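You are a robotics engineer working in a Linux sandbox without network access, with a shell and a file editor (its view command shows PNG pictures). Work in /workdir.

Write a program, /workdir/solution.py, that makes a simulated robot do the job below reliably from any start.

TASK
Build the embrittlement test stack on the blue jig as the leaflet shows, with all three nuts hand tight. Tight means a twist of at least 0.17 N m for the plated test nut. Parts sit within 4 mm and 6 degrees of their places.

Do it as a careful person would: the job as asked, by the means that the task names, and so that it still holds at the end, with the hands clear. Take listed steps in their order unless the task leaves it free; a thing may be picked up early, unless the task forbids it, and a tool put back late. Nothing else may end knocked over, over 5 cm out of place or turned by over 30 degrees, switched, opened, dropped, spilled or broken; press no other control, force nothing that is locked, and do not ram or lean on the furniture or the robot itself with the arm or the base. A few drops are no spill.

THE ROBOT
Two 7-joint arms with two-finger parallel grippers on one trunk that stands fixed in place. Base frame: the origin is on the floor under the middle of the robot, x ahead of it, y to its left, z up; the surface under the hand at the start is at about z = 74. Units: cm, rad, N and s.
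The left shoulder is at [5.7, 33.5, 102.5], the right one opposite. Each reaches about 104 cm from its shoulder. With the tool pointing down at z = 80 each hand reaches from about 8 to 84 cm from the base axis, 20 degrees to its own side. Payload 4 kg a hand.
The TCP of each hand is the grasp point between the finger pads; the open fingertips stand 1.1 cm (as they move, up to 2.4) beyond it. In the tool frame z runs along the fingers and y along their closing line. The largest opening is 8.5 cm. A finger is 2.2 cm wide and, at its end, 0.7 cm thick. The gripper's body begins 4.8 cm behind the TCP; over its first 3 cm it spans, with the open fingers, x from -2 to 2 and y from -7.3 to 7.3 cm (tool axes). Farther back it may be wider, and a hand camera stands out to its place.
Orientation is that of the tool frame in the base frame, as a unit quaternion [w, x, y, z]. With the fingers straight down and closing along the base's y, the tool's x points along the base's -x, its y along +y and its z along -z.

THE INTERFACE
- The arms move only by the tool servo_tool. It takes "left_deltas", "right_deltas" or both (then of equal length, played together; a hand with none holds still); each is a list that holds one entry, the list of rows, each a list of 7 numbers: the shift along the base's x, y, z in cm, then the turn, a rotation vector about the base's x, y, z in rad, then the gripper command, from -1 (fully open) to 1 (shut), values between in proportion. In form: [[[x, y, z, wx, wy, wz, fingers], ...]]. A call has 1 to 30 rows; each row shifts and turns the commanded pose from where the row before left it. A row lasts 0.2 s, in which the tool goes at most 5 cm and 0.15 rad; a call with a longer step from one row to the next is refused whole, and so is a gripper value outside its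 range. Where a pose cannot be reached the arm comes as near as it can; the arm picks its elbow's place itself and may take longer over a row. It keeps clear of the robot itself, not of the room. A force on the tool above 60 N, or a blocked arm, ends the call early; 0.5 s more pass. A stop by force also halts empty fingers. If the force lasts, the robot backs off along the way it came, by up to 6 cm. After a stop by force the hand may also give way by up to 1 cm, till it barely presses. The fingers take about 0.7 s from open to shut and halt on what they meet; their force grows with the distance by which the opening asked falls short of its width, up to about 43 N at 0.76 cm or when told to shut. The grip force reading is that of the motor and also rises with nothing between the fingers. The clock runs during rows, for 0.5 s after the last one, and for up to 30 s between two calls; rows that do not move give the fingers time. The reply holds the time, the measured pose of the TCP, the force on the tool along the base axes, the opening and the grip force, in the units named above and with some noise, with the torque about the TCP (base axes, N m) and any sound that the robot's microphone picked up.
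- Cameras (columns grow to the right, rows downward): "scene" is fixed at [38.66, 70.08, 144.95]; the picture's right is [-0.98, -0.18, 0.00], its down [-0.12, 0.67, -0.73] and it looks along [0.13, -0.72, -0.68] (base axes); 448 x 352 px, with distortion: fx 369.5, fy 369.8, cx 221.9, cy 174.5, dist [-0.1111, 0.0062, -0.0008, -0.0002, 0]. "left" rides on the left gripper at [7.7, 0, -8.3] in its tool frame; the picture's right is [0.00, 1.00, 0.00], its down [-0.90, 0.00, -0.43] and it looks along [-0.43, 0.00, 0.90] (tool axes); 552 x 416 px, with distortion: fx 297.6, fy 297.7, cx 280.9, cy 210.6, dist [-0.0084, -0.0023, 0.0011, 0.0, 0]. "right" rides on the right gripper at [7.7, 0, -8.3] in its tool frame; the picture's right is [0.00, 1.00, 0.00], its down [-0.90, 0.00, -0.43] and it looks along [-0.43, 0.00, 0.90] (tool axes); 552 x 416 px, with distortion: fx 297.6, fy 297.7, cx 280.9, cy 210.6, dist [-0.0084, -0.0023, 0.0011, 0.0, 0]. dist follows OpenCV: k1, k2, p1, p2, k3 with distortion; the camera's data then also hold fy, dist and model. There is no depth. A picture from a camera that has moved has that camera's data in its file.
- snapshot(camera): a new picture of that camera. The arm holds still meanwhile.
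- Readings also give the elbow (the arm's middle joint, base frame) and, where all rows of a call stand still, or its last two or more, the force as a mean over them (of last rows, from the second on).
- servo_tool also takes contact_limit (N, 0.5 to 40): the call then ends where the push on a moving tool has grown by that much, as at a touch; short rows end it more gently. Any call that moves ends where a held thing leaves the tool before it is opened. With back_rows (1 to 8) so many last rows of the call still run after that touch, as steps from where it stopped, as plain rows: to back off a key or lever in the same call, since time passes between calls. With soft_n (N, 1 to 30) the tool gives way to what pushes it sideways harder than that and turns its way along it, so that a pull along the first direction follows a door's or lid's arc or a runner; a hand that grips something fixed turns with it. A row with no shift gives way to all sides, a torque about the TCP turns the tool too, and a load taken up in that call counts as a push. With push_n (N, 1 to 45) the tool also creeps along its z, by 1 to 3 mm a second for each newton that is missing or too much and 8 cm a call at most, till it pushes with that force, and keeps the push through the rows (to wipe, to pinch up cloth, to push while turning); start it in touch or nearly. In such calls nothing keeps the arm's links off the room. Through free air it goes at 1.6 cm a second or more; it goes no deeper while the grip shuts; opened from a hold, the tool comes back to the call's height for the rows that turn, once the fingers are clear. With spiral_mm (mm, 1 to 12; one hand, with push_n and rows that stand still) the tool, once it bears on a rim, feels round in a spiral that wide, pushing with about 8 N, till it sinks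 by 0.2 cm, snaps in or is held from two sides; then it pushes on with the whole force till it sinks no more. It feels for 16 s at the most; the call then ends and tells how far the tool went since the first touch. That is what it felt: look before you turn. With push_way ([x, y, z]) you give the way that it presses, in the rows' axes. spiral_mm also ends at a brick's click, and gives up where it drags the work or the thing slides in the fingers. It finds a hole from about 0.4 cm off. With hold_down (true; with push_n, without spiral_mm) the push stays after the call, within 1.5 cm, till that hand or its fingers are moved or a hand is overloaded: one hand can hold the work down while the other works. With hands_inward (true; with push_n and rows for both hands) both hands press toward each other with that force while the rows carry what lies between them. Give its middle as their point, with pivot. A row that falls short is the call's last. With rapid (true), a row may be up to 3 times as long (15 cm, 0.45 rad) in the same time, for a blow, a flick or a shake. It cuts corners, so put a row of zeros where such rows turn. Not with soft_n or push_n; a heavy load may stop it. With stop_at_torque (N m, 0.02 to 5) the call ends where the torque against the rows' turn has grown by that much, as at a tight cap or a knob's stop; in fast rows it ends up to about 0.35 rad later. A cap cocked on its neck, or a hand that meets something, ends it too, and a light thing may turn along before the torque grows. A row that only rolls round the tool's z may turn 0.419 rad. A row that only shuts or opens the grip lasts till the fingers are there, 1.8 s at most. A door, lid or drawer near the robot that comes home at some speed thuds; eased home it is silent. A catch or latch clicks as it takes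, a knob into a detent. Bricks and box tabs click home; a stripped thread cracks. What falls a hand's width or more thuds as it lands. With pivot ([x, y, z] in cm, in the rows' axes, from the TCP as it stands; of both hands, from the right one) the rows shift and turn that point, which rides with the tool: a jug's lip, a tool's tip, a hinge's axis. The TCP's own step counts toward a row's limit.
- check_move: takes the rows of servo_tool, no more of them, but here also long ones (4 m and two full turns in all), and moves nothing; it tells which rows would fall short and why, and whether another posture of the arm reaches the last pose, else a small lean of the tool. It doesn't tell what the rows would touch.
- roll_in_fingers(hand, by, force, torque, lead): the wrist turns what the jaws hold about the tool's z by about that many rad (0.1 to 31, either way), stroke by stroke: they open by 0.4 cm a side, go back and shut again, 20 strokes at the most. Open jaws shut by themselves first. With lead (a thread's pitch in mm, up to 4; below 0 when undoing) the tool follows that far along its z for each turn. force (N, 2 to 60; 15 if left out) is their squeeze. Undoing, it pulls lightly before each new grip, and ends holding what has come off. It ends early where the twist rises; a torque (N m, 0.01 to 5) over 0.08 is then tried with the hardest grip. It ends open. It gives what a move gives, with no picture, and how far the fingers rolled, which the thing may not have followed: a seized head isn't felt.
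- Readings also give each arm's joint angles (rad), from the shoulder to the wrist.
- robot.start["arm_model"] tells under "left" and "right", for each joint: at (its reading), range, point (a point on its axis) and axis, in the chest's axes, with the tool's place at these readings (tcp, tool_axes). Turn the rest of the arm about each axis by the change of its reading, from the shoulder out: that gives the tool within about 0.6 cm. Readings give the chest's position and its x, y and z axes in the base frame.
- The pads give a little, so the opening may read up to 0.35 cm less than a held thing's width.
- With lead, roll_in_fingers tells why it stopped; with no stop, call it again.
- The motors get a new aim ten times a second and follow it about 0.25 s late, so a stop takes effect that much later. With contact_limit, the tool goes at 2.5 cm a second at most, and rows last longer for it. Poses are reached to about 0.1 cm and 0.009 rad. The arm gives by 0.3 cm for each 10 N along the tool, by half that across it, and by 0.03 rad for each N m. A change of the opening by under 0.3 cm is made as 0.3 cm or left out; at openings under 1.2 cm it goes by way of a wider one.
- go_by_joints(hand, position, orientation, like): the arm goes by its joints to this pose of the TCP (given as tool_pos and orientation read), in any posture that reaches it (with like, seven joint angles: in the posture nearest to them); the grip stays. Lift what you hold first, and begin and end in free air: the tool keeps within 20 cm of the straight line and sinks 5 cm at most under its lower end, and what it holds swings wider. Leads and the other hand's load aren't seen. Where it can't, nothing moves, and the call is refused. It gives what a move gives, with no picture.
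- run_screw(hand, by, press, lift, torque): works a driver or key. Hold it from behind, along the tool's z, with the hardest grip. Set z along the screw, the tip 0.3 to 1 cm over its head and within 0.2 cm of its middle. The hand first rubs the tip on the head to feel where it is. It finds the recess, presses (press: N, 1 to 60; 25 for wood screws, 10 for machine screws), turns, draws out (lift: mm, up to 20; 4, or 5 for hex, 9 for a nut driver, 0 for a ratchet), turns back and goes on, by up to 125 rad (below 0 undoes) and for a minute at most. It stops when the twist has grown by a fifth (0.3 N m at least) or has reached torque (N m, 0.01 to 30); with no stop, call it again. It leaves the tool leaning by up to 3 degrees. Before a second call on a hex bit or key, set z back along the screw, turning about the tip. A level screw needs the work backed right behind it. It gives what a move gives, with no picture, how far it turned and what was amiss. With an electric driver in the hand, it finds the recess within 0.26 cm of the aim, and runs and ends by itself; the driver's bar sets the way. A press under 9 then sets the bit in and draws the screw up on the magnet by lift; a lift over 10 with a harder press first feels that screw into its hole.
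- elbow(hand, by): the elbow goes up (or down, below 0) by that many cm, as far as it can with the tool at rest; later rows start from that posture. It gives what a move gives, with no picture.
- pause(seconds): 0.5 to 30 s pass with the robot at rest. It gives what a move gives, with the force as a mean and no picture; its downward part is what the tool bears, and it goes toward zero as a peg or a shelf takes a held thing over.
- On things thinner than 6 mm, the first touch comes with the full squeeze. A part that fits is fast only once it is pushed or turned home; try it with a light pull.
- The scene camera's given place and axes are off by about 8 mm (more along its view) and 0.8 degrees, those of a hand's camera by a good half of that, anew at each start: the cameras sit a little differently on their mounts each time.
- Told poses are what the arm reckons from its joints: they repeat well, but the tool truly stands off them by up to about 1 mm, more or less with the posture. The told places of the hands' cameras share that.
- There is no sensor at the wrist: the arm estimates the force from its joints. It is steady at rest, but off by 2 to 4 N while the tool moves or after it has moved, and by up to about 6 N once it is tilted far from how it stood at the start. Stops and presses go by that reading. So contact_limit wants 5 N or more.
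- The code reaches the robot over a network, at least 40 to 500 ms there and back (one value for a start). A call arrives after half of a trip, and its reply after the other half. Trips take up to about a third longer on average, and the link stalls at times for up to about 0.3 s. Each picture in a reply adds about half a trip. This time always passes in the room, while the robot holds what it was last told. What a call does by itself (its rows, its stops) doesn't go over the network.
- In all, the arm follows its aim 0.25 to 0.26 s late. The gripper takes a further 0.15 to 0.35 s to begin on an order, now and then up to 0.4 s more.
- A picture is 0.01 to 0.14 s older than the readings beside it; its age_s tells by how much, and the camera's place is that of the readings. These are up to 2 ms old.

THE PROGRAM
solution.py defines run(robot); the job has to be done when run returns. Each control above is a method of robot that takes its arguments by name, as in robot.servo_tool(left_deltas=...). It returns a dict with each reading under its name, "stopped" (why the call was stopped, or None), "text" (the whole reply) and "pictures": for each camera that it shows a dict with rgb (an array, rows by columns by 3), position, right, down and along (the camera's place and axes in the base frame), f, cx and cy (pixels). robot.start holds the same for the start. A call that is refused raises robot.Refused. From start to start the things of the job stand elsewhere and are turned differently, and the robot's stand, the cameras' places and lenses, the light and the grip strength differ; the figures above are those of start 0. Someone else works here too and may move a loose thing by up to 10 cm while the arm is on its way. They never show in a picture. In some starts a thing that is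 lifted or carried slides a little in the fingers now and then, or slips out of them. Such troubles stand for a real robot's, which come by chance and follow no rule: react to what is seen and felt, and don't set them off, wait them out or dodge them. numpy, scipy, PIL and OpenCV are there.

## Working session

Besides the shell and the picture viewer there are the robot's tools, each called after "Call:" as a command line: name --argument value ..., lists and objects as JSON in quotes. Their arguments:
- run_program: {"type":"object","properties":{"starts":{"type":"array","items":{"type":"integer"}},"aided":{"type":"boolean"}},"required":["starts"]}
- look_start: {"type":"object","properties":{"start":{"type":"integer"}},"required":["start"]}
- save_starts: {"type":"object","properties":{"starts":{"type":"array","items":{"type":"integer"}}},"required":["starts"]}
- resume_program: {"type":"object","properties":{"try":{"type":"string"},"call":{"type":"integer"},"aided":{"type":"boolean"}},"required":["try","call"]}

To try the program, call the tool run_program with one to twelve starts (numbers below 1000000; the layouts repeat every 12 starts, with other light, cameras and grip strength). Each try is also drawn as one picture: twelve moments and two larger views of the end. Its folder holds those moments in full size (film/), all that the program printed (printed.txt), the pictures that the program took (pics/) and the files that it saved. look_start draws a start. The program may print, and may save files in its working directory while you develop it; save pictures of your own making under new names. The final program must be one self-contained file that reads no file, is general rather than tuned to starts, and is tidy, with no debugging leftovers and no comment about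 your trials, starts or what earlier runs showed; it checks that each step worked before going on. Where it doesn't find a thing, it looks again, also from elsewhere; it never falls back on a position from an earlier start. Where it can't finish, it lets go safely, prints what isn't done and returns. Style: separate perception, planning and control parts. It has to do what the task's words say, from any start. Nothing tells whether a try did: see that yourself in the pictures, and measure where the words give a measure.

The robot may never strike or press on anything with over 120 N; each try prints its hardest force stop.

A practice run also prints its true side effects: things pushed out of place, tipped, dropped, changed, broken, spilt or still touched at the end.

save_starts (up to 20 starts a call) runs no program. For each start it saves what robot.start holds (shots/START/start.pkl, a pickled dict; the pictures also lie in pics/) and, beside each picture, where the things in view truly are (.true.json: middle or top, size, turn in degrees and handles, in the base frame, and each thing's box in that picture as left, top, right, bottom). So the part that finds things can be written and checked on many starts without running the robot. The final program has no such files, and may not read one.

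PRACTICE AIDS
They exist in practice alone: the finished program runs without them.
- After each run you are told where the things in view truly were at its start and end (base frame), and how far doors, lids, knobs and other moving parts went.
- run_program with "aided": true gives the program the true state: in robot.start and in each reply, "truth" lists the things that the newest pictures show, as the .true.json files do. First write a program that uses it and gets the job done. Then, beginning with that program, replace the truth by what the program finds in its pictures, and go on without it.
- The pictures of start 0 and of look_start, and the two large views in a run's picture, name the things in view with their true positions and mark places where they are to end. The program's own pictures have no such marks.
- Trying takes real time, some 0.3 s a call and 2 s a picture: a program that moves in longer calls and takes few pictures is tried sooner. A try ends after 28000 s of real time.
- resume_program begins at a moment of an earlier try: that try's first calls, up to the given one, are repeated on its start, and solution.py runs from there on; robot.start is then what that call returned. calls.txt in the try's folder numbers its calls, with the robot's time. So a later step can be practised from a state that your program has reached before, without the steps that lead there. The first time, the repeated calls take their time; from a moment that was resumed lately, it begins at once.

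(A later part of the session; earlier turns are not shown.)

```bash
cd /workdir && cat src/a_head.py src/b_shapes.py
```

```text
"""Builds the embrittlement test stack on the blue jig.

Leaflet order: three bolts head down in the pockets, a plate, three sleeves, a plate,
three washers, three nuts turned hand tight. Lengths are in cm, angles in rad.

Parts of this file: geometry, shapes, perception, planning, control, the job.
"""
import heapq
import itertools
from collections import namedtuple
from functools import cached_property, lru_cache

import cv2
import numpy as np
from scipy import ndimage
from scipy.spatial import cKDTree
from scipy.spatial.transform import Rotation

# ======================================================================================
# Geometry
# ======================================================================================

EX, EY, UP = np.eye(3)
DEG = np.pi / 180


def unit(v):
    v = np.asarray(v, float)
    return v / np.maximum(np.linalg.norm(v, axis=-1, keepdims=True), 1e-12)


def norm(v):
    return float(np.linalg.norm(v))


def rot(v):
    """Rotation matrix of a rotation vector."""
    return cv2.Rodrigues(np.asarray(v, float))[0]


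def rotvec(R):
    return Rotation.from_matrix(R).as_rotvec()


def cross(a, b):
    return np.array([a[1] * b[2] - a[2] * b[1], a[2] * b[0] - a[0] * b[2], a[0] * b[1] - a[1] * b[0]])


def angle_between(a, b):
    return float(np.arctan2(norm(cross(a, b)), np.dot(a, b)))


def swing(a, b):
    """The smallest rotation that takes direction a to direction b."""
    return rot(unit(cross(a, b)) * angle_between(a, b))


def wrap(angle, period=2 * np.pi):
    return (angle + period / 2) % period - period / 2


def heading(angle):
    return np.array([np.cos(angle), np.sin(angle), 0.0])


def bearing(v):
    return float(np.arctan2(v[1], v[0]))


def grid(step, *halves):
    """Points a step apart that fill a box about the origin."""
    axes = [np.arange(-int(half / step), int(half / step) + 1) * step for half in halves]
    return np.stack(np.meshgrid(*axes, indexing="ij"), -1).reshape(-1, len(halves))


class Pose:
    """Place p and axes R of a frame."""

    def __init__(self, p=(0, 0, 0), R=None):
        self.p = np.array(p, float)
        self.R = np.eye(3) if R is None else np.array(R, float)

    def __call__(self, points):
        return np.asarray(points, float) @ self.R.T + self.p

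    def __matmul__(self, other):
        return Pose(self(other.p), self.R @ other.R)

    def local(self, points):
        return (np.asarray(points, float) - self.p) @ self.R

    def inverse(self):
        return Pose(-self.p @ self.R, self.R.T)

    def shifted(self, by):
        return Pose(self.p + by, self.R)

    def turned(self, R):
        return Pose(self.p, R @ self.R)

    def raised(self, by):
        return self.shifted(UP * by)

    def angle_to(self, other):
        return norm(rotvec(other.R @ self.R.T))

    @property
    def axis(self):
        return self.R[:, 2]

    @property
    def yaw(self):
        """Turn about the vertical that is left when the z axis is swung upright."""
        return bearing((swing(self.axis, UP) @ self.R)[:, 0])


# ======================================================================================
# Shapes
# ======================================================================================

def regular_polygon(sides, across_flats):
    a = (np.arange(sides) + 0.5) * 2 * np.pi / sides
    return np.c_[np.cos(a), np.sin(a)] * across_flats / 2 / np.cos(np.pi / sides)


def rectangle(length, width):
    return np.array([[1, -1], [1, 1], [-1, 1], [-1, -1]]) * [length / 2, width / 2]


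def convex_outline(points):
    return cv2.convexHull(np.float32(points))[:, 0].astype(float)


def at_height(outline, z):
    return np.c_[outline, np.full(len(outline), z)]


class Solid:
    """A convex prism along z."""

    def __init__(self, outline, low, high):
        sides = np.roll(outline, -1, 0) - outline
        self.side_normals = unit(np.c_[sides[:, 1], -sides[:, 0], np.zeros(len(sides))])
        self.normals = np.vstack([self.side_normals, UP, -UP])
        self.offsets = np.r_[np.sum(self.side_normals[:, :2] * outline, 1), high, -low]
        self.corners = np.vstack([at_height(outline, low), at_height(outline, high)])
        self.outline, self.low, self.high = outline, low, high

    def skin(self, spacing):
        """Points all over its sides and ends."""
        def steps(a, b):
            return np.linspace(a, b, int(norm(b - a) / spacing) + 2)
        rim = np.vstack([steps(a, b)[:-1] for a, b in zip(self.outline, np.roll(self.outline, -1, 0))])
        middle = self.outline.mean(0)
        ends = [at_height(middle + share * (rim[::2] - middle), z) for share in (0.2, 0.6) for z in (self.low, self.high)]
        return np.vstack([at_height(rim, z) for z in steps(self.low, self.high)] + ends)

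    def hides(self, points, eye, grow):
        """Which of the points lie behind this solid as seen from the eye."""
        room = self.offsets + grow - points @ self.normals.T
        rate = (eye - points) @ self.normals.T
        t = room / np.where(np.abs(rate) < 1e-9, 1e-9, rate)
        enters = np.where(rate < 0, t, 0).max(1)
        leaves = np.where(rate >= 0, t, 1).min(1)
        return np.maximum(enters, 0) < leaves

    def distance(self, points):
        """A lower bound of the points' distance from the solid; below 0 inside."""
        return (points @ self.normals.T - self.offsets).max(1)


class Shape:
    """Convex solids and the edges that show on them; the origin is the middle, z the axis."""

    def __init__(self, spacing):
        self.spacing = spacing
        self.solids, self.barrels, self.holes = [], [], []
        self.edges = np.zeros((0, 13))      # place, tangent, two face normals, weight
        self.core = np.zeros((0, 3))        # points well inside the material

    def line(self, a, b, normal_a, normal_b, weight=1.0):
        count = max(2, round(norm(b - a) / self.spacing))
        t = (np.arange(count)[:, None] + 0.7) / (count + 0.4)
        rest = np.r_[unit(b - a), normal_a, normal_b, weight]
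        self.edges = np.vstack([self.edges, np.c_[a + t * (b - a), np.tile(rest, (count, 1))]])

    def circle(self, radius, z, facing, rim=False, centre=(0, 0), weight=1.0):
        """A circle on a face that looks up (facing 1) or down; a rim also bounds a barrel."""
        count = round(2 * np.pi * radius / self.spacing)
        out = np.array([heading(a) for a in np.arange(count) * 2 * np.pi / count])
        face = np.tile(UP * facing, (count, 1))
        rows = np.c_[out * radius + [*centre, z], np.cross(UP, out), face, out if rim else face,
                     np.full(count, weight)]
        self.edges = np.vstack([self.edges, rows])
        return self

    def outline(self, corners, z, weight=1.0):
        """A polygon on a face that looks up."""
        points = at_height(corners, z)
        for a, b in zip(points, np.roll(points, -1, 0)):
            self.line(a, b, UP, UP, weight)
        return self

    def block(self, corners, low, high, foot=1.0, sides=1.0, top=1.0):
        solid = Solid(corners, low, high)
        self.solids.append(solid)
        below, above, normals = at_height(corners, low), at_height(corners, high), solid.side_normals
        for i in range(len(corners)):
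            self.line(above[i - 1], above[i], UP, normals[i - 1], top)
            self.line(below[i - 1], below[i], -UP, normals[i - 1], foot)
            self.line(below[i], above[i], normals[i - 1], normals[i], sides)
        return self

    def barrel(self, radius, low, high):
        self.solids.append(Solid(regular_polygon(12, 1.94 * radius), low, high))
        self.barrels.append((radius, low, high))
        return self

    def drilled(self, radius, x=0.0):
        self.holes.append((radius, x))
        return self

    def filled(self, radius, *heights):
        hoop = regular_polygon(10, 1.9 * radius)
        self.core = np.vstack([self.core] + [at_height(hoop, z) for z in heights])
        return self

    @cached_property
    def corners(self):
        return np.vstack([solid.corners for solid in self.solids])

    @cached_property
    def skin(self):
        return np.vstack([solid.skin(0.7) for solid in self.solids])

    @cached_property
    def radius(self):
        return float(np.linalg.norm(self.corners, axis=1).max())

    def hides(self, points, eye, grow):
        return np.any([solid.hides(points, eye, grow) for solid in self.solids], 0)

    def distance(self, points):
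        outside = np.min([solid.distance(points) for solid in self.solids], 0)
        return np.max([outside] + [radius - np.hypot(points[:, 0] - x, points[:, 1]) for radius, x in self.holes], 0)

    def seen_from(self, eye):
        """Places, tangents and weights of the edges that show from the eye (own frame)."""
        e = self.edges[self.edges[:, 12] > 0]
        sight = unit(eye - e[:, :3])
        shows = np.maximum(np.sum(sight * e[:, 6:9], 1), np.sum(sight * e[:, 9:12], 1)) > 0.12
        rows = [e[shows][:, [0, 1, 2, 3, 4, 5, 12]]]
        for radius, low, high in self.barrels:
            away = norm(eye[:2])
            if away > 1.3 * radius:
                count = max(1, round((high - low) * away / norm(eye) / self.spacing))
                z = low + (np.arange(count) + 0.5) / count * (high - low)
                for side in (-1, 1):
                    x, y, _ = radius * heading(bearing(eye) + side * np.arccos(radius / away))
                    rows.append(np.array([[x, y, h, 0, 0, 1, 1] for h in z]))
        rows = np.vstack(rows)
        rows = rows[~self.hides(rows[:, :3], eye, -0.04)]
        return rows[:, :3], rows[:, 3:6], rows[:, 6]


PITCH = 5.5                 # from one bolt to the next
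NUT_RUN = 1.2               # from where a nut meets the thread down to its washer
SLOTS = (-1, 0, 1)
HEXAGON = regular_polygon(6, 2.4)


def jig_shape():
    shape = Shape(0.45).block(rectangle(20, 6.96), -1.3, 0.45, foot=0.5, sides=0)
    shape.block(rectangle(17, 4.37), 0.45, 1.3, foot=0, sides=0)
    for slot in SLOTS:
        shape.outline(regular_polygon(6, 2.66) + [slot * PITCH, 0], 1.27, 0.6).drilled(1.4, slot * PITCH)
    shape.core = np.array([[x, y, 1.2] for x in (-8, -2.75, 2.75, 8) for y in (-1.6, 0, 1.6)])
    return shape


def plate_shape():
    shape = Shape(0.35).block(rectangle(15.6, 4), -0.5, 0.5, foot=0.6, sides=0.5, top=0.6)
    for slot in SLOTS:
        shape.drilled(0.92, slot * PITCH)
        for facing in (-1, 1):
            shape.circle(0.92, 0.5 * facing, facing, centre=(slot * PITCH, 0))
    shape.core = np.array([[x, y, 0] for x in np.linspace(-7, 7, 9) for y in (-1.4, 1.4)])
    return shape


def bolt_shape():
    shape = Shape(0.2).block(HEXAGON, -3.75, -2.75, foot=0.5, sides=0.4).barrel(0.8, -2.75, 3.65)
    shape.circle(0.69, 3.74, 1, rim=True, weight=0.8).circle(0.78, -2.75, 1, weight=0.4)
    shape.circle(0.8, -0.05, 0, rim=True, weight=0.5)
    return shape.filled(0.95, -3.1).filled(0.4, -1.5, 0.8, 3)


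def nut_shape():
    shape = Shape(0.18).block(HEXAGON, -0.75, 0.75, foot=0.8, sides=0.4, top=0.8)
    return shape.circle(0.78, 0.75, 1).circle(0.78, -0.75, -1).drilled(0.8).filled(1.0, -0.6, 0.6)


def tube_shape(outer, inner, height):
    shape = Shape(0.2).barrel(outer, -height / 2, height / 2).drilled(inner)
    for facing in (-1, 1):
        shape.circle(outer, facing * (height / 2 - 0.03), facing, rim=height > 1)
        shape.circle(inner, facing * height / 2, facing).filled((inner + outer) / 2, facing * height * 0.45)
    return shape


def ring_shape():
    shape = Shape(0.25).circle(1.87, 0.3, 1).circle(1.42, 0.3, 1).drilled(1.5).filled(1.65, 0.3)
    shape.solids.append(Solid(regular_polygon(12, 3.7), -0.55, 0.3))
    return shape


def rails_shape():
    rail = rectangle(0.9, 5.2)
    return Shape(0.4).block(rail + [PITCH / 2, 0], -1.3, -0.5).block(rail - [PITCH / 2, 0], -1.3, -0.5)


SHAPES = {
    "jig": jig_shape(), "plate": plate_shape(), "bolt": bolt_shape(), "nut": nut_shape(),
    "sleeve": tube_shape(1.47, 0.86, 2.5), "washer": tube_shape(1.66, 0.87, 0.4),
    "ring": ring_shape(), "rails": rails_shape(), "peg": Shape(0.4).barrel(0.9, -1.0, 0.2),
    "board": Shape(1.0).block(rectangle(66, 25), -0.5, 0.5, foot=0.3, sides=0),
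}


def fingertip(gap):
    """How far the fingertips stand beyond the TCP at this opening."""
    lean = np.clip(0.656 - (8.5 - gap) / 11.43, -1, 1)
    return 5.715 * np.sqrt(1 - lean ** 2) - 3.28


ACROSS_TOOL = Pose(R=np.array([EY, UP, EX]).T)      # outlines in the tool's y and z, drawn out along its x


@lru_cache(maxsize=200)
def finger_solids(gap):
    """The finger and its linkage on the +y side, in ACROSS_TOOL axes."""
    y, z = gap / 2, fingertip(gap)
    finger = [(y, z), (y, z - 3.7), (y + 1.6, z - 3.7), (y + 1.2, z - 0.8), (y + 0.75, z)]
    wide = max(y + 3.1, 6.3)
    linkage = [(y, z - 3.7), (min(y, 0.8), -9.5), (wide, -9.5), (wide, -6.5), (y + 3.1, z - 4.7), (y + 1.6, z - 3.7)]
    return [Solid(np.array(finger), -1.1, 1.1), Solid(convex_outline(linkage), -1.9, 1.9)]


BODY_SOLIDS = [     # palm, wrist and camera, in ACROSS_TOOL axes
    Solid(rectangle(8.0, 4.0) + [0, -6.8], -2.0, 2.0),
    Solid(rectangle(9.0, 26.0) + [0, -20.8], -4.4, 4.4),
    Solid(rectangle(7.0, 5.5) + [0, -10.25], 2.0, 9.5),
]


def hand_corners(gap):
    """The corners of the hand at this opening, in the tool frame."""
    corners = ACROSS_TOOL(np.vstack([solid.corners for solid in finger_solids(gap) + BODY_SOLIDS]))
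    return np.vstack([corners, corners * [1, -1, 1]])


def hand_distance(points, gap):
    """How far each point (tool frame) is from the hand at least; below 0 inside."""
    across = np.c_[np.abs(points[:, 1]), points[:, 2], points[:, 0]]
    return np.min([solid.distance(across) for solid in finger_solids(gap) + BODY_SOLIDS], 0)
```

```bash
cd /workdir && cat src/c_vision.py
```

```text
# ======================================================================================
# Perception: cameras and edge fitting
# ======================================================================================

TABLE_GUESS = 74.0
JIG_BLUE = 0.6
CARRIERS = ("jig", "plate", "ring", "rails", "peg")     # what a fallen part may lie on
MOUNT = Pose([7.7, 0, -8.27], np.array([[0, 1, 0], [-0.9026, 0, -0.4305], [-0.4305, 0, 0.9026]]).T)


def sample(image, uv):
    """Bilinear values of an image at pixel places of any shape."""
    flat = uv.reshape(-1, 2).astype(np.float32)
    rows = np.pad(flat, ((0, -len(flat) % 1024), (0, 0))).reshape(-1, 1024, 2)
    values = cv2.remap(image, rows, None, cv2.INTER_LINEAR, borderMode=cv2.BORDER_REPLICATE)
    return values.reshape(-1, *image.shape[2:])[:len(flat)].reshape(*uv.shape[:-1], *image.shape[2:])


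def opened(mask, size):
    """The parts of a mask in which a square of that size fits."""
    return cv2.morphologyEx(np.uint8(mask), cv2.MORPH_OPEN, np.ones((size, size), np.uint8)) > 0


class Camera:
    """How a camera truly sits, relative to its told place, and how it renders colours."""

    def __init__(self):
        self.error = Pose()
        self.cast = 0.0         # how much bluer than usual its pictures are


class View:
    """One picture of a hand's camera, freed of distortion, with the place it was taken from.

    known lists the coloured things that are no cloth; without it, cloth is not looked for.
    """

    def __init__(self, picture, camera, tcp, gap, known=None):
        self.picture, self.camera, self.gap, self.known = picture, camera, gap, known
        u, _, vt = np.linalg.svd(np.array([picture[k] for k in ("right", "down", "along")]).T)
        self.tool = Pose(tcp, u @ vt @ MOUNT.R.T)
        self.told = self.tool @ MOUNT
        self.focal = np.array([picture["f"], picture.get("fy", picture["f"])])
        self.centre = np.array([picture["cx"], picture["cy"]])
        lens = np.array([[self.focal[0], 0, self.centre[0]], [0, self.focal[1], self.centre[1]], [0, 0, 1]])
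        self.rgb = cv2.undistort(np.ascontiguousarray(picture["rgb"], np.uint8), lens,
                                 np.array(picture.get("dist", np.zeros(5)), float))
        self.size = np.array(self.rgb.shape[1::-1])
        self.fields = {}

    @property
    def pose(self):
        return self.told @ self.camera.error

    def afresh(self, known):
        """The same view, to be read anew after its camera was calibrated."""
        return View(self.picture, self.camera, self.tool.p, self.gap, known)

    def project(self, points):
        local = self.pose.local(points)
        return local[..., :2] / np.maximum(local[..., 2:], 0.5) * self.focal + self.centre

    def ray(self, uv):
        xy = (np.asarray(uv, float) - self.centre) / self.focal
        return unit(np.concatenate([xy, np.ones_like(xy[..., :1])], -1) @ self.pose.R.T)

    def on_level(self, uv, z):
        ray, eye = self.ray(uv), self.pose.p
        return eye + ray * (z - eye[2]) / np.minimum(ray[..., 2:], -0.05)

    def scale(self, point):
        """Pixels for each cm at that point."""
        return self.focal[0] / max(self.pose.local(point)[2], 1.0)

    def pixels(self, length, point):
        """A search range at that point, in steps of half a pixel."""
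        return max(round(2 * length * self.scale(point)) / 2, 1.5)

    def inside(self, uv, margin=4):
        return np.all((uv > margin) & (uv < self.size - 1 - margin), -1)

    @cached_property
    def gradient(self):
        """Change of the colours along the columns and along the rows; brass counts as a colour of its own."""
        image = self.rgb.astype(np.float32) / max(float(np.median(self.rgb)), 40.0)
        grey = image.mean(2, keepdims=True)
        image = np.dstack([cv2.GaussianBlur(grey + 2 * (image - grey), (0, 0), 0.7), self.brass])
        return cv2.Scharr(image, -1, 1, 0) / 32, cv2.Scharr(image, -1, 0, 1) / 32

    @cached_property
    def grain(self):
        """The gradient that plain surfaces have."""
        gx, gy = self.gradient
        return max(float(np.sqrt(np.percentile((gx ** 2 + gy ** 2).sum(2), 40))), 0.008)

    @cached_property
    def edge_field(self):
        """Direction of the edges as a doubled angle; its length nears 1 on clear edges."""
        gx, gy = self.gradient
        xx, yy, xy = (gx * gx).sum(2), (gy * gy).sum(2), (gx * gy).sum(2)
        strength = xx + yy
        floor = (2.5 * self.grain) ** 2 + 0.3 * cv2.dilate(strength, np.ones((5, 5), np.uint8))
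        return np.dstack([xx - yy, 2 * xy]) * (1.3 / (strength + floor))[..., None]

    def soft_field(self, blur):
        """The edge field, widened by about so many pixels."""
        blur = round(max(blur, 0.5) * 2) / 2
        if blur not in self.fields:
            field = self.edge_field * ~(self.own_fingers | self.under_cloth)[..., None]
            field[[0, -1]] = field[:, [0, -1]] = 0
            self.fields[blur] = cv2.GaussianBlur(field, (0, 0), blur) * float(np.hypot(1, blur / 1.4))
        return self.fields[blur]

    @cached_property
    def tint(self):
        """Blueness and yellowness of each pixel."""
        red, green, blue = np.log(cv2.GaussianBlur(self.rgb, (0, 0), 0.8) + np.float32(4)).transpose(2, 0, 1)
        return np.dstack([blue - red - self.camera.cast, 2 * green - red - blue])

    @cached_property
    def brass(self):
        """From 0 to 1 for each pixel, with the highlights filled in."""
        return ndimage.grey_closing(ndimage.grey_opening(np.clip(4 * self.tint[..., 1] - 0.75, 0, 1), 3), 5)

    @cached_property
    def cloth(self):
        """Wide patches of strong blue or yellow."""
        patches = np.zeros(self.rgb.shape[:2], bool)
        if self.known is None:
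            return patches
        wide = int(3.8 * self.focal[0] / max(self.pose.p[2] - TABLE_GUESS, 15))
        taken = np.any([patches] + [self.silhouette(thing, 0.4) for thing in self.known], 0)
        for mask in (self.tint[..., 0] > 0.3, self.tint[..., 1] > 0.28):
            mask = opened(~opened(~mask | taken, 3), 3)
            patches |= ndimage.binary_dilation(opened(mask, wide), iterations=2 * wide, mask=mask)
        return patches

    @cached_property
    def under_cloth(self):
        return ndimage.binary_erosion(self.cloth, iterations=2, border_value=1)

    def painted(self, corner_sets, grow):
        """A mask of the convex bodies with these corners, grown by so many pixels."""
        mask = np.zeros(self.rgb.shape[:2], np.uint8)
        for corners in corner_sets:
            if self.pose.local(corners)[:, 2].max() > 1:
                cv2.fillConvexPoly(mask, cv2.convexHull(np.int32(np.round(self.project(corners)))), 1)
        return cv2.dilate(mask, np.ones((2 * grow + 1,) * 2, np.uint8)) > 0

    def silhouette(self, thing, grow=0.0):
        bodies = [thing.pose(solid.corners) for solid in thing.shape.solids]
        return self.painted(bodies, min(round(grow * self.scale(thing.p)), 12))

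    def explained(self, things):
        """The pixels whose edges belong to these things; the flat faces of matt ones are left free."""
        mask = np.zeros(self.rgb.shape[:2], np.uint8)
        for thing in things:
            if thing.kind not in CARRIERS:
                mask |= self.silhouette(thing, 0.35)
                continue
            top = thing.shape.solids[-1].high
            holes = [(thing.pose([x, 0, top]), radius) for radius, x in thing.shape.holes if thing.kind != "ring"]
            for point, radius in holes + [(point, 0) for point in Trace(self, thing, hidden_too=True).points]:
                if self.pose.local(point)[2] > 5:
                    centre = np.int32(np.round(self.project(point)))
                    cv2.circle(mask, centre, round((radius + 0.3) * self.scale(point)), 1, -1)
        return mask > 0

    @cached_property
    def own_fingers(self):
        """The pixels that the hand's own fingers cover."""
        frame = self.tool @ ACROSS_TOOL
        return self.painted([frame(solid.corners * [side, 1, 1])
                             for solid in finger_solids(self.gap) for side in (-1, 1)], 3)

    def covered(self, mask, uv):
        u, v = np.clip(np.round(uv).astype(int), 0, self.size - 1).T
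        return mask[v, u]

    def shows(self, points, margin=4):
        uv = self.project(points)
        return self.inside(uv, margin) & ~self.covered(self.own_fingers, uv)


class Thing:
    """A shape at a pose."""

    def __init__(self, kind, pose, score=0.0):
        self.kind, self.pose, self.score, self.evidence = kind, pose, score, 0.0

    @property
    def shape(self):
        return SHAPES[self.kind]

    @property
    def p(self):
        return self.pose.p

    @property
    def skin(self):
        return self.pose(self.shape.skin)

    def at(self, pose):
        return Thing(self.kind, pose, self.score)

    def profile(self, eye):
        """The plane that faces the eye (two axes) and the thing's convex outline in it."""
        plane = swing(UP, unit(eye - self.p))[:, :2]
        return plane, Solid(convex_outline(self.shape.corners @ self.pose.R.T @ plane), -1, 1)

    def overlaps(self, other):
        return bool(np.any(self.shape.distance(self.pose.local(other.pose(other.shape.core))) < -0.1))

    def hides(self, points, eye, grow=0.0):
        middle = points.mean(0)
        spread = np.linalg.norm(points - middle, axis=1).max()
        if norm(np.cross(self.p - eye, unit(middle - eye))) > self.shape.radius + spread + 0.5:
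            return np.zeros(len(points), bool)
        return self.shape.hides(self.pose.local(points), self.pose.local(eye), grow)


class Trace:
    """The edges of a thing as one view should show them."""

    def __init__(self, view, thing, others=(), hidden_too=False):
        eye = view.pose.p
        points, tangents, weights = thing.shape.seen_from(thing.pose.local(eye))
        points, tangents = thing.pose(points), tangents @ thing.pose.R.T
        uv = view.project(points)
        step = view.project(points + 0.01 * tangents) - uv
        length = np.linalg.norm(step, axis=1) / (0.01 * view.scale(thing.p))
        keep = length > 0.2
        if not hidden_too:
            keep &= view.shows(points) & ~view.covered(view.under_cloth, uv)
        for other in others:
            keep &= ~other.hides(points, eye, -0.03)
        self.view, self.points, self.uv = view, points[keep], uv[keep]
        self.weights = (weights * np.minimum(length, 1))[keep]
        self.normals = unit(step[keep])[:, ::-1] * [-1, 1]
        self.share = self.weights.sum() / max(np.sum(weights * np.minimum(length, 1)), 1e-9)

    def thin_out(self, count):
        every = len(self.uv) // count + 1
        self.points, self.uv, self.normals = self.points[::every], self.uv[::every], self.normals[::every]
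        self.weights = self.weights[::every] * every

    def agreement(self, field, uv):
        """How well the edge field runs along each edge point, put at these pixels."""
        nx, ny = self.normals.T
        values = sample(field, uv)
        return values[..., 0] * (nx * nx - ny * ny) + values[..., 1] * 2 * nx * ny

    def match(self, reach):
        """Offsets along the normals to the nearest clear edges, and the trust in each."""
        steps = np.arange(-reach - 0.5, reach + 0.75, 0.5)
        along = self.normals[:, ::-1] * [1, -1]
        uv = self.uv[:, None] + steps[:, None] * self.normals[:, None]
        gx, gy = (sum(sample(g, uv + k * along[:, None]) for k in (-1, 0, 1)) / 3 for g in self.view.gradient)
        nx, ny = self.normals[:, 0, None, None], self.normals[:, 1, None, None]
        energy = ((gx * nx + gy * ny) ** 2).sum(2) - 2 * ((gx * ny - gy * nx) ** 2).sum(2)
        profile = np.sqrt(np.maximum(energy, 0))
        before, here, after = profile[:, :-2], profile[:, 1:-1], profile[:, 2:]
        clear = here / (here + 4 * self.view.grain + 0.5 * profile.max(1, keepdims=True))
        merit = clear * np.exp(-0.5 * (steps[1:-1] / (0.7 * reach)) ** 2) * ((here > before) & (here >= after))
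        rows, best = np.arange(len(merit)), merit.argmax(1)
        a, b, c = before[rows, best], here[rows, best], after[rows, best]
        offsets = steps[1:-1][best] + 0.25 * np.clip((a - c) / np.minimum(a - 2 * b + c, -1e-9), -1, 1)
        trust = b ** 2 / (b ** 2 + (3 * self.view.grain) ** 2) * (merit[rows, best] > 0)
        return offsets, trust * self.weights / (1 + (offsets / (0.35 * reach)) ** 2)

    def slopes(self):
        """Pixels that each edge point moves along its normal for each cm (camera axes)."""
        local = self.view.pose.local(self.points)
        n = self.normals * self.view.focal
        return np.c_[n, -np.sum(n * local[:, :2], 1) / local[:, 2]] / local[:, 2:], local

    def motion(self, about):
        """The same for a shift of the thing and a turn about a point (base axes)."""
        slope = self.slopes()[0] @ self.view.pose.R.T
        return np.c_[slope, np.cross(self.points - about, slope)]


def firmness(shift, turn, axes=np.eye(3)):
    """A prior for fit: how far a thing is likely to be shifted along and turned about the axes."""
    frame = np.kron(np.eye(2), axes)
    return frame @ np.diag(1 / np.r_[shift, turn] ** 2) @ frame.T


def fit(thing, views, prior, others=(), anchor=None, reaches=(0.35, 0.3, 0.2, 0.15, 0.12, 0.1)):
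    """Moves a thing onto its edges in the views; the prior holds it to the anchor pose."""
    anchor = anchor or thing.pose
    for reach in reaches:
        normal = prior.copy()
        pull = -prior @ np.r_[thing.p - anchor.p, rotvec(thing.pose.R @ anchor.R.T)]
        for view in views:
            trace = Trace(view, thing, others)
            if len(trace.uv):
                offsets, trust = trace.match(view.pixels(reach, thing.p))
                rows = trace.motion(thing.p)
                normal += rows.T @ (rows * trust[:, None])
                pull += rows.T @ (offsets * trust)
        step = np.linalg.solve(normal, pull)
        thing = thing.at(thing.pose.turned(rot(step[3:])).shifted(step[:3]))
    return thing


def brass_contrast(thing, view, shifts):
    """For each shift, how much more brass there is just inside a thing's outline than just outside it."""
    plane, outline = thing.profile(view.pose.p)
    ways = unit(regular_polygon(24, 1))
    reach = (outline.offsets[:-2] / np.maximum(ways @ outline.side_normals[:, :2].T, 1e-6)).min(1)
    inner, outer = (sample(view.brass, view.project(thing.p + (reach + by)[:, None] * ways @ plane.T + shifts[:, None]))
                    for by in (-0.25, 0.25))
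    return np.mean(inner - outer, 1)


def best_shift(thing, views, shifts, step, others=()):
    """The thing, moved by that one of the shifts which lays most of its edges on edges in the views."""
    merit = np.zeros(len(shifts))
    for view in views:
        trace = Trace(view, thing, others, hidden_too=True)
        trace.thin_out(45 if thing.shape.radius < 10 else 120)
        if len(trace.uv):
            uv = view.project(trace.points + shifts[:, None])
            agreement = trace.agreement(view.soft_field(0.4 * step * view.scale(thing.p)), uv)
            merit += (agreement - 0.2) @ trace.weights
            if thing.kind == "sleeve":
                merit += 90 * brass_contrast(thing, view, shifts)
    best = int(merit.argmax())
    return Thing(thing.kind, thing.pose.shifted(shifts[best]), merit[best])


def calibrate(views, jig, height_known=False):
    """Fits the jig's pose and the camera's place on its mount to views from many sides.

    The first rounds go by where each view alone shows the jig, the later ones by single edges.
    """
    camera, shifts = views[0].camera, grid(0.2, 2, 2, 0)
    alone = [fit(best_shift(jig, [view], shifts, 0.2), [view], firmness([1, 1, 0.5], [0.01, 0.01, 0.05]))
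             for view in views]
    in_camera = [view.pose.inverse() @ seen.pose for view, seen in zip(views, alone)]
    height = jig.p[2]
    spread = np.r_[10, 10, 1e-4 if height_known else 0.4, 3e-4, 3e-4, 1,        # the jig
                   0.4, 0.4, 0.8, [0.008] * 3,                                  # the camera on its mount
                   ([0.03] * 3 + [0.0007] * 3) * len(views)]                    # the arm at each view
    stiffness = 1 / spread ** 2
    for rough, reach in zip([True] * 5 + [False] * 5, (40, 20, 10, 5, 3, 3, 2.5, 2, 1.5, 1.5)):
        normal = np.diag(stiffness)
        pull = np.zeros(len(stiffness))
        pull[2:5] = stiffness[2:5] * np.r_[height - jig.p[2], np.cross(jig.pose.axis, UP)[:2]]
        pull[6:12] = -stiffness[6:12] * np.r_[camera.error.p, rotvec(camera.error.R)]
        for i, view in enumerate(views):
            trace = Trace(view, jig)
            if rough:
                uv = view.project((view.pose @ in_camera[i])(jig.pose.local(trace.points)))
                offsets = np.sum((uv - trace.uv) * trace.normals, 1)
                trust = trace.weights / (1 + (offsets / (0.35 * reach)) ** 2)
            else:
                offsets, trust = trace.match(reach)
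            slope, local = trace.slopes()
            rows = np.zeros((len(offsets), len(stiffness)))
            rows[:, :6] = trace.motion(jig.p)
            rows[:, 6:12] = rows[:, 12 + 6 * i:18 + 6 * i] = -np.c_[slope, np.cross(local, slope)]
            normal += rows.T @ (rows * trust[:, None])
            pull += rows.T @ (offsets * trust)
        step = np.linalg.solve(normal, pull)
        jig = jig.at(jig.pose.turned(rot(step[3:6])).shifted(step[:3]))
        camera.error = camera.error @ Pose(step[6:9], rot(step[9:12]))
    blue = np.median([sample(view.tint, view.project(jig.pose(jig.shape.core)))[:, 0] for view in views])
    camera.cast = float(blue) - JIG_BLUE
    return jig


def common_shift(things, view, hiding):
    """How far to the side the view shows a group of things from where they were believed to be."""
    shift, prior = np.zeros(3), np.diag([25.0, 25.0, 1e7])
    for reach in (0.35, 0.25, 0.15, 0.1):
        group = [thing.at(thing.pose.shifted(shift)) for thing in things]
        normal, pull = prior.copy(), -prior @ shift
        for thing in group:
            trace = Trace(view, thing, [t for t in group if t is not thing] + hiding)
            if len(trace.uv):
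                offsets, trust = trace.match(view.pixels(reach, thing.p))
                rows = trace.motion(thing.p)[:, :3]
                normal += rows.T @ (rows * trust[:, None])
                pull += rows.T @ (offsets * trust)
        shift = shift + np.linalg.solve(normal, pull)
    return shift
```

```bash
cd /workdir && cat src/d_find.py src/e_world.py
```

```text
# ======================================================================================
# Perception: finding things
# ======================================================================================

RESTS = {   # ways to lie: tilt of the axis, range of headings that differ, how many are tried (degrees)
    "bolt": [(0, 60, 4), (94, 360, 30)],
    "nut": [(0, 60, 4), (90, 180, 9), (33, 360, 10)],
    "sleeve": [(0, 360, 1), (90, 180, 9), (27, 360, 8)],
    "washer": [(0, 360, 1), (20, 360, 6)],
    "plate": [(0, 180, 36)],
    "ring": [(0, 360, 1)],
}
CLARITY = {     # share of a thing's edges that a picture usually shows; polished steel hides many
    "jig": 0.65, "plate": 0.68, "bolt": 0.55, "nut": 0.64, "sleeve": 0.8, "washer": 0.8, "ring": 0.75,
}
LEVEL = firmness([1, 1, 0.015], [1e-4, 1e-4, 0.3])
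ANY_TILT = firmness([1, 1, 0.12], [0.15, 0.15, 0.3])


def likeness(view, thing):
    """How well the colours inside a thing suit its material, from 0 to 1."""
    core = thing.pose(thing.shape.core)
    uv = view.project(core)
    uv = uv[view.shows(core) & ~view.covered(view.under_cloth, uv)]
    if not len(uv):
        return 0.0
    blue, yellow = sample(view.tint, uv).T
    if thing.kind == "sleeve":
        inside = yellow - 0.28
    elif thing.kind == "jig":
        inside = blue - 0.15
    elif thing.kind == "ring":
        inside = np.minimum(blue + 0.3, 0.02 - blue)
    else:
        inside = np.minimum(blue + 0.13, 0.32 - blue)
    return float(np.mean(0.5 + 0.5 * np.tanh(inside / 0.08)))


def judge(thing, views, others=()):
    """Sets a thing's score (near 1 where edges and colours match) and its evidence (how much matches)."""
    traces = [t for t in (Trace(view, thing, others) for view in views) if t.share > 0.15]
    thing.score = thing.evidence = 0.0
    if traces:
        length = sum(t.weights.sum() for t in traces)
        matched = sum(t.weights @ t.agreement(t.view.edge_field, t.uv) for t in traces)
        colour = np.mean([likeness(t.view, thing) for t in traces])
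        thing.score = matched / length / CLARITY[thing.kind] * min(1.0, 0.3 + colour)
        if thing.kind == "sleeve":
            thing.score += 0.4 * (np.mean([brass_contrast(thing, t.view, np.zeros((1, 3))) for t in traces]) - 0.5)
        thing.evidence = (thing.score - 0.45) * length * thing.shape.spacing / len(traces)
    return thing


def best_of(things, count):
    return sorted(things, key=lambda thing: -thing.score)[:count]


def resting_guesses(kind, rest, foothold, views, step=0.3):
    """For each heading, the best place at which a thing that lies so covers the foothold."""
    tilt, span, count = rest
    tilted = rot(EY * tilt * DEG)
    corners = SHAPES[kind].corners @ tilted.T
    shifts = at_height(grid(step, *(np.abs(corners[:, :2]).max(0) + 0.5)), 0)
    middle = foothold - UP * corners[:, 2].min()
    turns = [rot(UP * span * DEG * i / count) for i in range(count)]
    return [best_shift(Thing(kind, Pose(middle, turn @ tilted)), views, shifts @ turn.T, step) for turn in turns]


def settle(guess, views, others=()):
    """Fits a resting thing; one that stands level is left so unless a tilt suits it clearly better."""
    priors = [ANY_TILT] if guess.pose.axis[2] < 0.9999 else [LEVEL, ANY_TILT]
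    fits = [judge(fit(guess, views, prior, others), views, others) for prior in priors]
    return fits[-1] if fits[-1].score > fits[0].score + 0.12 else fits[0]


def merit(thing):
    """What speaks for a fit; standing level is the likelier way to lie."""
    return thing.evidence + 0.7 * (thing.pose.axis[2] > 0.9999)


def spins(thing):
    """A thing, and if it has a hexagon, the same turned about its axis by each 15 degrees."""
    angles = range(0, 60, 15) if thing.kind in ("bolt", "nut") else [0]
    return [thing.at(thing.pose @ Pose(R=rot(UP * angle * DEG))) for angle in angles]


def refit(thing, views, others=()):
    return max((settle(turned, views, others) for turned in spins(thing)), key=merit)


def identify(kind, footholds, views, others=()):
    """The resting thing of this kind that best explains what the views show at one of the footholds."""
    level, tilted = [], []
    for foothold in footholds:
        level += best_of(resting_guesses(kind, RESTS[kind][0], foothold, views), 1)
        for rest in RESTS[kind][1:]:
            tilted += resting_guesses(kind, rest, foothold, views)
    fits = [settle(guess, views, others) for guess in best_of(level, 2) + best_of(tilted, 3) if guess.score > 0]
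    return max(fits, key=merit, default=Thing(kind, Pose()))


@lru_cache
def tumbles(kind):
    """Turns that cover the ways in which a fallen thing can lie."""
    if kind == "plate":
        angles = itertools.product(range(0, 180, 6), (0, -14, 14, -28, 28), (0, -30, 30))
        return [rot(UP * yaw * DEG) @ rot(EY * pitch * DEG) @ rot(EX * roll * DEG) for yaw, pitch, roll in angles]
    turns = []
    for tilt in np.arange(0, 140 if kind == "bolt" else 91, 15) * DEG:
        count = max(1, round((28 if kind == "bolt" else 20) * np.sin(tilt)))
        turns += [rot(UP * 2 * np.pi * i / count) @ rot(EY * tilt) @ rot(UP * spin * DEG)
                  for i in range(count) for spin in ((0, 20, 40) if kind == "nut" else (0,))]
    return turns


def identify_fallen(kind, seed, views, others=()):
    """Things of this kind, at any slant and up to 3 cm nearer or farther, that cover the seed in the first view."""
    eye, step = views[0].pose.p, 0.45 if kind == "plate" else 0.3
    offsets = grid(step, *[SHAPES[kind].radius + 0.5] * 2)
    guesses = []
    for turn in tumbles(kind):
        guess = Thing(kind, Pose(seed, turn))
        plane, outline = guess.profile(eye)
        covering = outline.distance(at_height(-offsets, 0)) < 0.4
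        guesses.append(best_shift(guess, views[:1], offsets[covering] @ plane.T, step))
    slides = grid(0.3, 0.35, 0.35, 3.1)
    guesses = [best_shift(guess, views, slides @ swing(UP, unit(eye - guess.p)).T, 0.3, others)
               for guess in best_of(guesses, 70)]
    free = firmness([1, 1, 1], [0.3, 0.3, 0.3])
    return [judge(fit(fit(guess, views, free, others), views, free, others), views, others) for guess in best_of(guesses, 6)]


def blobs(view, level, known):
    """Pixels and strengths of the small patches with crisp, unexplained edges running in several directions."""
    blur = 0.75 * view.focal[0] / max(view.pose.p[2] - level, 15)
    gx, gy = view.gradient
    strength = (gx * gx + gy * gy).sum(2)
    crisp = strength / (strength + (2.5 * view.grain) ** 2 + 0.035 ** 2)
    crisp[view.own_fingers | view.explained(known) | ndimage.binary_dilation(view.cloth, iterations=3)] = 0
    field = view.edge_field * crisp[..., None]
    mixed = cv2.GaussianBlur(np.linalg.norm(field, axis=2), (0, 0), blur)
    mixed -= np.linalg.norm(cv2.GaussianBlur(field, (0, 0), blur), axis=2)
    peaks = (mixed == ndimage.maximum_filter(mixed, int(2.5 * blur))) & (mixed > 0.17)
    return zip(np.argwhere(peaks)[:, ::-1].astype(float), mixed[peaks])


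def find_jig(view):
    """The blue jig, with its y axis pointing away from the robot; None if the view doesn't show it whole."""
    found = []
    for least in (0.15, 0.35):
        labels, count = ndimage.label(opened(view.tint[..., 0] > least, 7) & ~view.own_fingers)
        for label in range(1, count + 1):
            points = view.on_level(np.argwhere(labels == label)[::5, ::-1], TABLE_GUESS + 3)
            if len(points) > 100 and 3 < norm(points.std(0)) < 9:
                foothold = points.mean(0) - 2 * UP
                for guess in best_of(resting_guesses("jig", (0, 180, 45), foothold, [view], 0.5), 2):
                    prior = firmness([2, 2, 0.5], [1e-3, 1e-3, 0.3])
                    found.append(judge(fit(guess, [view], prior, reaches=(0.8, 0.6, 0.4, 0.3, 0.2, 0.2)), [view]))
    for jig in best_of(found, 1):
        if jig.score > 0.65 and Trace(view, jig).share > 0.75:
            return jig.at(Pose(jig.p, rot(UP * (wrap(jig.pose.yaw + np.pi / 2, np.pi) - np.pi / 2))))
    return None


def in_seat(seat, views, others):
    """The part that the views show upright in a seat or, for a nut, on the thread above it; else None."""
    heights = np.arange(0, NUT_RUN + 0.3, 0.3) if seat.kind == "nut" else [0]
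    guesses = [turned.at(turned.pose.raised(height)) for turned in spins(seat) for height in heights]
    prior = firmness([0.05, 0.05, 0.3], [0.01, 0.01, 0.2])
    part = max((judge(fit(guess, views, prior, others), views, others) for guess in guesses), key=merit)
    upright = norm((part.p - seat.p)[:2]) < 0.3 and angle_between(part.pose.axis, UP) < 4 * DEG
    return part.at(Pose(part.p, rot(UP * part.pose.yaw))) if upright and part.score > 0.6 else None


def in_hand(view, load):
    """The held thing as the view shows it, in the tool frame: it may have slid between the fingers."""
    def best_fit(guesses, prior):
        return max((judge(fit(guess, [view], prior), [view]) for guess in guesses), key=lambda thing: thing.evidence)

    def turned(thing):
        return spins(thing) if thing.kind == "bolt" else [thing]

    tool = view.tool
    expected = load.at(tool @ load.pose)
    spin = 0.15 if load.kind == "bolt" else 0.01
    pitch = 0.02 if load.kind in ("bolt", "plate") else 0.003
    kept = best_fit(turned(expected), firmness([0.15, 0.06, 0.015], [0.003, pitch, spin], tool.R))
    pivot = Pose(tool([0, 0, 1.5]))
    swung = [pivot.turned(rot(tool.R[:, 1] * angle * DEG)) @ pivot.inverse() @ kept.pose for angle in range(-42, 43, 6)]
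    guesses = [best_shift(kept.at(pose), [view], grid(0.15, 1.5, 0, 1.5) @ tool.R.T, 0.15) for pose in swung]
    loose = firmness([0.4, 0.06, 0.4], [0.005, 0.15, spin], tool.R)
    slid = best_fit(turned(best_fit([kept] + best_of(guesses, 3), loose)), loose)
    best = slid if slid.score > kept.score + 0.1 and slid.evidence > 1.2 * kept.evidence else kept
    return best.at(tool.inverse() @ best.pose)


class ClothHull:
    """The room that cloth may take up: the cells that look like cloth from every side."""

    def __init__(self, board):
        self.cells = board.pose(grid(0.8, 60, 31, 7.3) + [0, -7, 7.1])
        self.sightings = np.zeros(len(self.cells), int)
        self.points = np.zeros((0, 3))

    def carve(self, views):
        for view in views:
            seen = view.shows(self.cells)
            keep = ~seen | view.covered(~opened(~view.cloth, 7), view.project(self.cells))
            self.cells, self.sightings = self.cells[keep], (self.sightings + seen)[keep]
        cells = self.cells[self.sightings > 0]
        foot = self.cells[(self.sightings > 1) & (self.cells[:, 2] < self.cells[:, 2].min() + 1)]
        self.points = cells[cKDTree(foot[:, :2]).query(cells[:, :2])[0] < 1.7] if len(foot) else foot


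class World:
    """What is known of the table top."""

    STAND = 0.8         # height of the rails and pegs on which plates and washers are kept
    STANDS = {"plate": "rails", "washer": "peg"}
    COUNTS = {"bolt": 3, "plate": 2, "sleeve": 3, "washer": 3, "nut": 3}

    def __init__(self, jig):
        self.jig, self.stack, self.things, self.stands = jig, [], [], []
        self.board = Thing("board", jig.pose @ Pose([0, 7, -1.8]))
        self.table = self.board.p[2] - 0.5
        self.hull = ClothHull(self.board)
        along, height = (grid(1.0, 22, 12) + [0, 12]).T
        self.leaflet = self.board.pose(np.c_[along, 13.9 + 0.6 * height, height - 0.5])

    def loose(self, kind):
        return best_of([t for t in self.things if t.kind == kind], None)

    def misses(self, kind):
        """Whether the place of a part of this kind is in doubt."""
        sure = [t for t in self.things if t.score > 0.8] + self.stack
        return sum(t.kind == kind for t in sure) < self.COUNTS[kind]

    def around(self, point, reach, but=None):
        return [t for t in [self.jig, *self.stack, *self.things]
                if t is not but and norm((t.p - point)[:2]) < reach + t.shape.radius]

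    def coloured(self):
        return [t for t in [self.jig, *self.stack, *self.things] if t.kind in ("jig", "sleeve")]

    def ground(self, points, margin=0.0):
        """Height of the table or the board under the points."""
        local = np.abs(self.board.pose.local(points))
        return self.table + 1.0 * np.all(local[..., :2] < [33 + margin, 12.5 + margin], -1)

    def in_work_area(self, point):
        along, back, _ = self.board.pose.local(point)
        return abs(along) < 58 and -38 < back < (14.2 if abs(along) < 20 else 24)

    def footholds(self, kind, eye, point):
        """Places near a line of sight on which a thing could rest."""
        def at(level):
            return eye + (point - eye) * (level + 0.9 - eye[2]) / (point[2] - eye[2]) - 0.9 * UP

        levels = [self.table] if self.ground(point, -2.5) == self.table else []
        if self.ground(point, 2.0) > self.table:
            levels += [self.table + 1] + [self.table + 1 + self.STAND] * (kind in self.STANDS)
        return [at(level) for level in levels]

    def seeds(self, views, centre, reach, hints=(), see_through=()):
        """The patches that no known thing explains, the clearest first, each with the views that show it."""
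        known = [self.jig, *self.stack, *self.things, *self.stands]
        seeds = [(1.0, views[0], hint) for hint in hints]
        seeds += [(strength, view, view.on_level(uv, self.table + 1.7))
                  for view in views for uv, strength in blobs(view, self.table, known)]
        tried = []
        for _, view, seed in sorted(seeds, key=lambda s: -s[0]):
            eye = view.pose.p
            if (not self.in_work_area(seed) or any(norm(seed - old) < 1.0 for old in tried)
                    or centre is not None and norm((seed - centre)[:2]) > reach
                    or any(t.hides((seed + (seed - eye) * 0.1)[None], eye, 0.45)[0]
                           for t in self.around(seed, 12) if t.kind not in see_through)):
                continue
            tried.append(seed)
            showing = [v for v in views if v is not view and v.shows(seed[None], 12)[0]]
            yield seed, [view] + sorted(showing, key=lambda v: norm(v.pose.p - seed))[:2]

    def discover(self, views, centre=None, reach=np.inf, hints=()):
        """Identifies the things that stand or lie on the table and the board."""
        for seed, showing in self.seeds(views, centre, reach, hints):
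            others, eye = self.around(seed, 12), showing[0].pose.p
            best = max((identify(kind, self.footholds(kind, eye, seed), showing, others) for kind in RESTS), key=merit)
            if best.score > 0.5:
                self.admit(refit(best, showing, others))

    def find_fallen(self, kind, views, centre=None, reach=np.inf):
        """Looks for a missing part in any attitude, also on top of other things."""
        doubted = [t for t in self.things if t.score <= 0.8]
        self.things = [t for t in self.things if t not in doubted]
        for seed, showing in itertools.islice(self.seeds(views, centre, reach, see_through=CARRIERS), 4 + 3 * len(views)):
            if not self.misses(kind):
                break
            eye = showing[0].pose.p
            for level in (2.8, 7.5) if len(showing) > 1 else ():
                point = eye + (seed - eye) * (self.table + level - eye[2]) / (seed[2] - eye[2])
                if level < 5 or self.jig.shape.distance(self.jig.pose.local(point * [[1, 1, 0]] + self.jig.p[2] * UP))[0] < 2:
                    others = self.around(point, 12)
                    for thing in identify_fallen(kind, point, showing, others):
                        if thing.score > 0.65 and self.is_borne(thing):
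                            self.admit(refit(thing, showing, others))
        for thing in doubted:
            self.admit(thing)

    def is_borne(self, thing):
        """Whether a thing touches what could bear it, without being sunk into it."""
        skin = thing.skin
        above_ground = np.min(skin[:, 2] - self.ground(skin, -0.3))
        gaps = [t.shape.distance(t.pose.local(skin)).min() for t in self.around(thing.p, 8) + self.stands]
        on_cloth = np.any(np.linalg.norm(self.hull.points - thing.p, axis=1) < 3)
        return above_ground > -0.35 and (min([above_ground] + gaps) < 0.45 or on_cloth)

    def admit(self, thing):
        """Adds a well supported thing, unless a better supported one is in its place."""
        if thing.score < 0.6 or thing.evidence < 1.5 or not self.in_work_area(thing.p):
            return
        rivals = [t for t in self.around(thing.p, thing.shape.radius) if t.overlaps(thing) or thing.overlaps(t)
                  or norm(t.p - thing.p) < 0.9 and (t.kind == "ring") == (thing.kind == "ring") and t in self.things]
        if all(t in self.things and merit(thing) > merit(t) for t in rivals):
            self.things = [t for t in self.things if t not in rivals] + [thing]

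    def review(self, views, centre, reach, wanted):
        """Brings what is known around a place up to date: things may have been moved, or been mistaken."""
        self.hull.carve(views)
        doubted = []
        for thing in [t for t in self.things if norm((t.p - centre)[:2]) < reach]:
            others, central = self.around(thing.p, 10, thing), norm(thing.p - centre) < 1
            if central or all(Trace(view, thing, others).share > 0.5 for view in views):
                self.things.remove(thing)
                thing = refit(thing, views, others)
                (doubted if thing.score < (0.9 if central else 0.8) else self.things).append(thing)
        self.discover(views, centre, reach, [thing.p for thing in doubted])
        for thing in doubted:
            self.admit(thing)
        if self.misses(wanted):
            self.find_fallen(wanted, views, centre, reach)

    def is_filled(self, seat):
        return any(t.kind == seat.kind and norm(t.p - seat.p) < 1 for t in self.stack)

    def seat(self, seat, part):
        self.things = [t for t in self.things if t.kind != part.kind or norm(t.p - part.p) > 1.5]
        self.stack.append(part.at(Pose(seat.p, part.pose.R)))

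    def take(self, thing):
        """Notes that a thing is in the hand; the rails or the peg that bore it stay behind."""
        self.things.remove(thing)
        if thing.kind in self.STANDS and abs(thing.skin[:, 2].min() - self.table - 1 - self.STAND) < 0.25:
            self.stands.append(Thing(self.STANDS[thing.kind], thing.pose))
```

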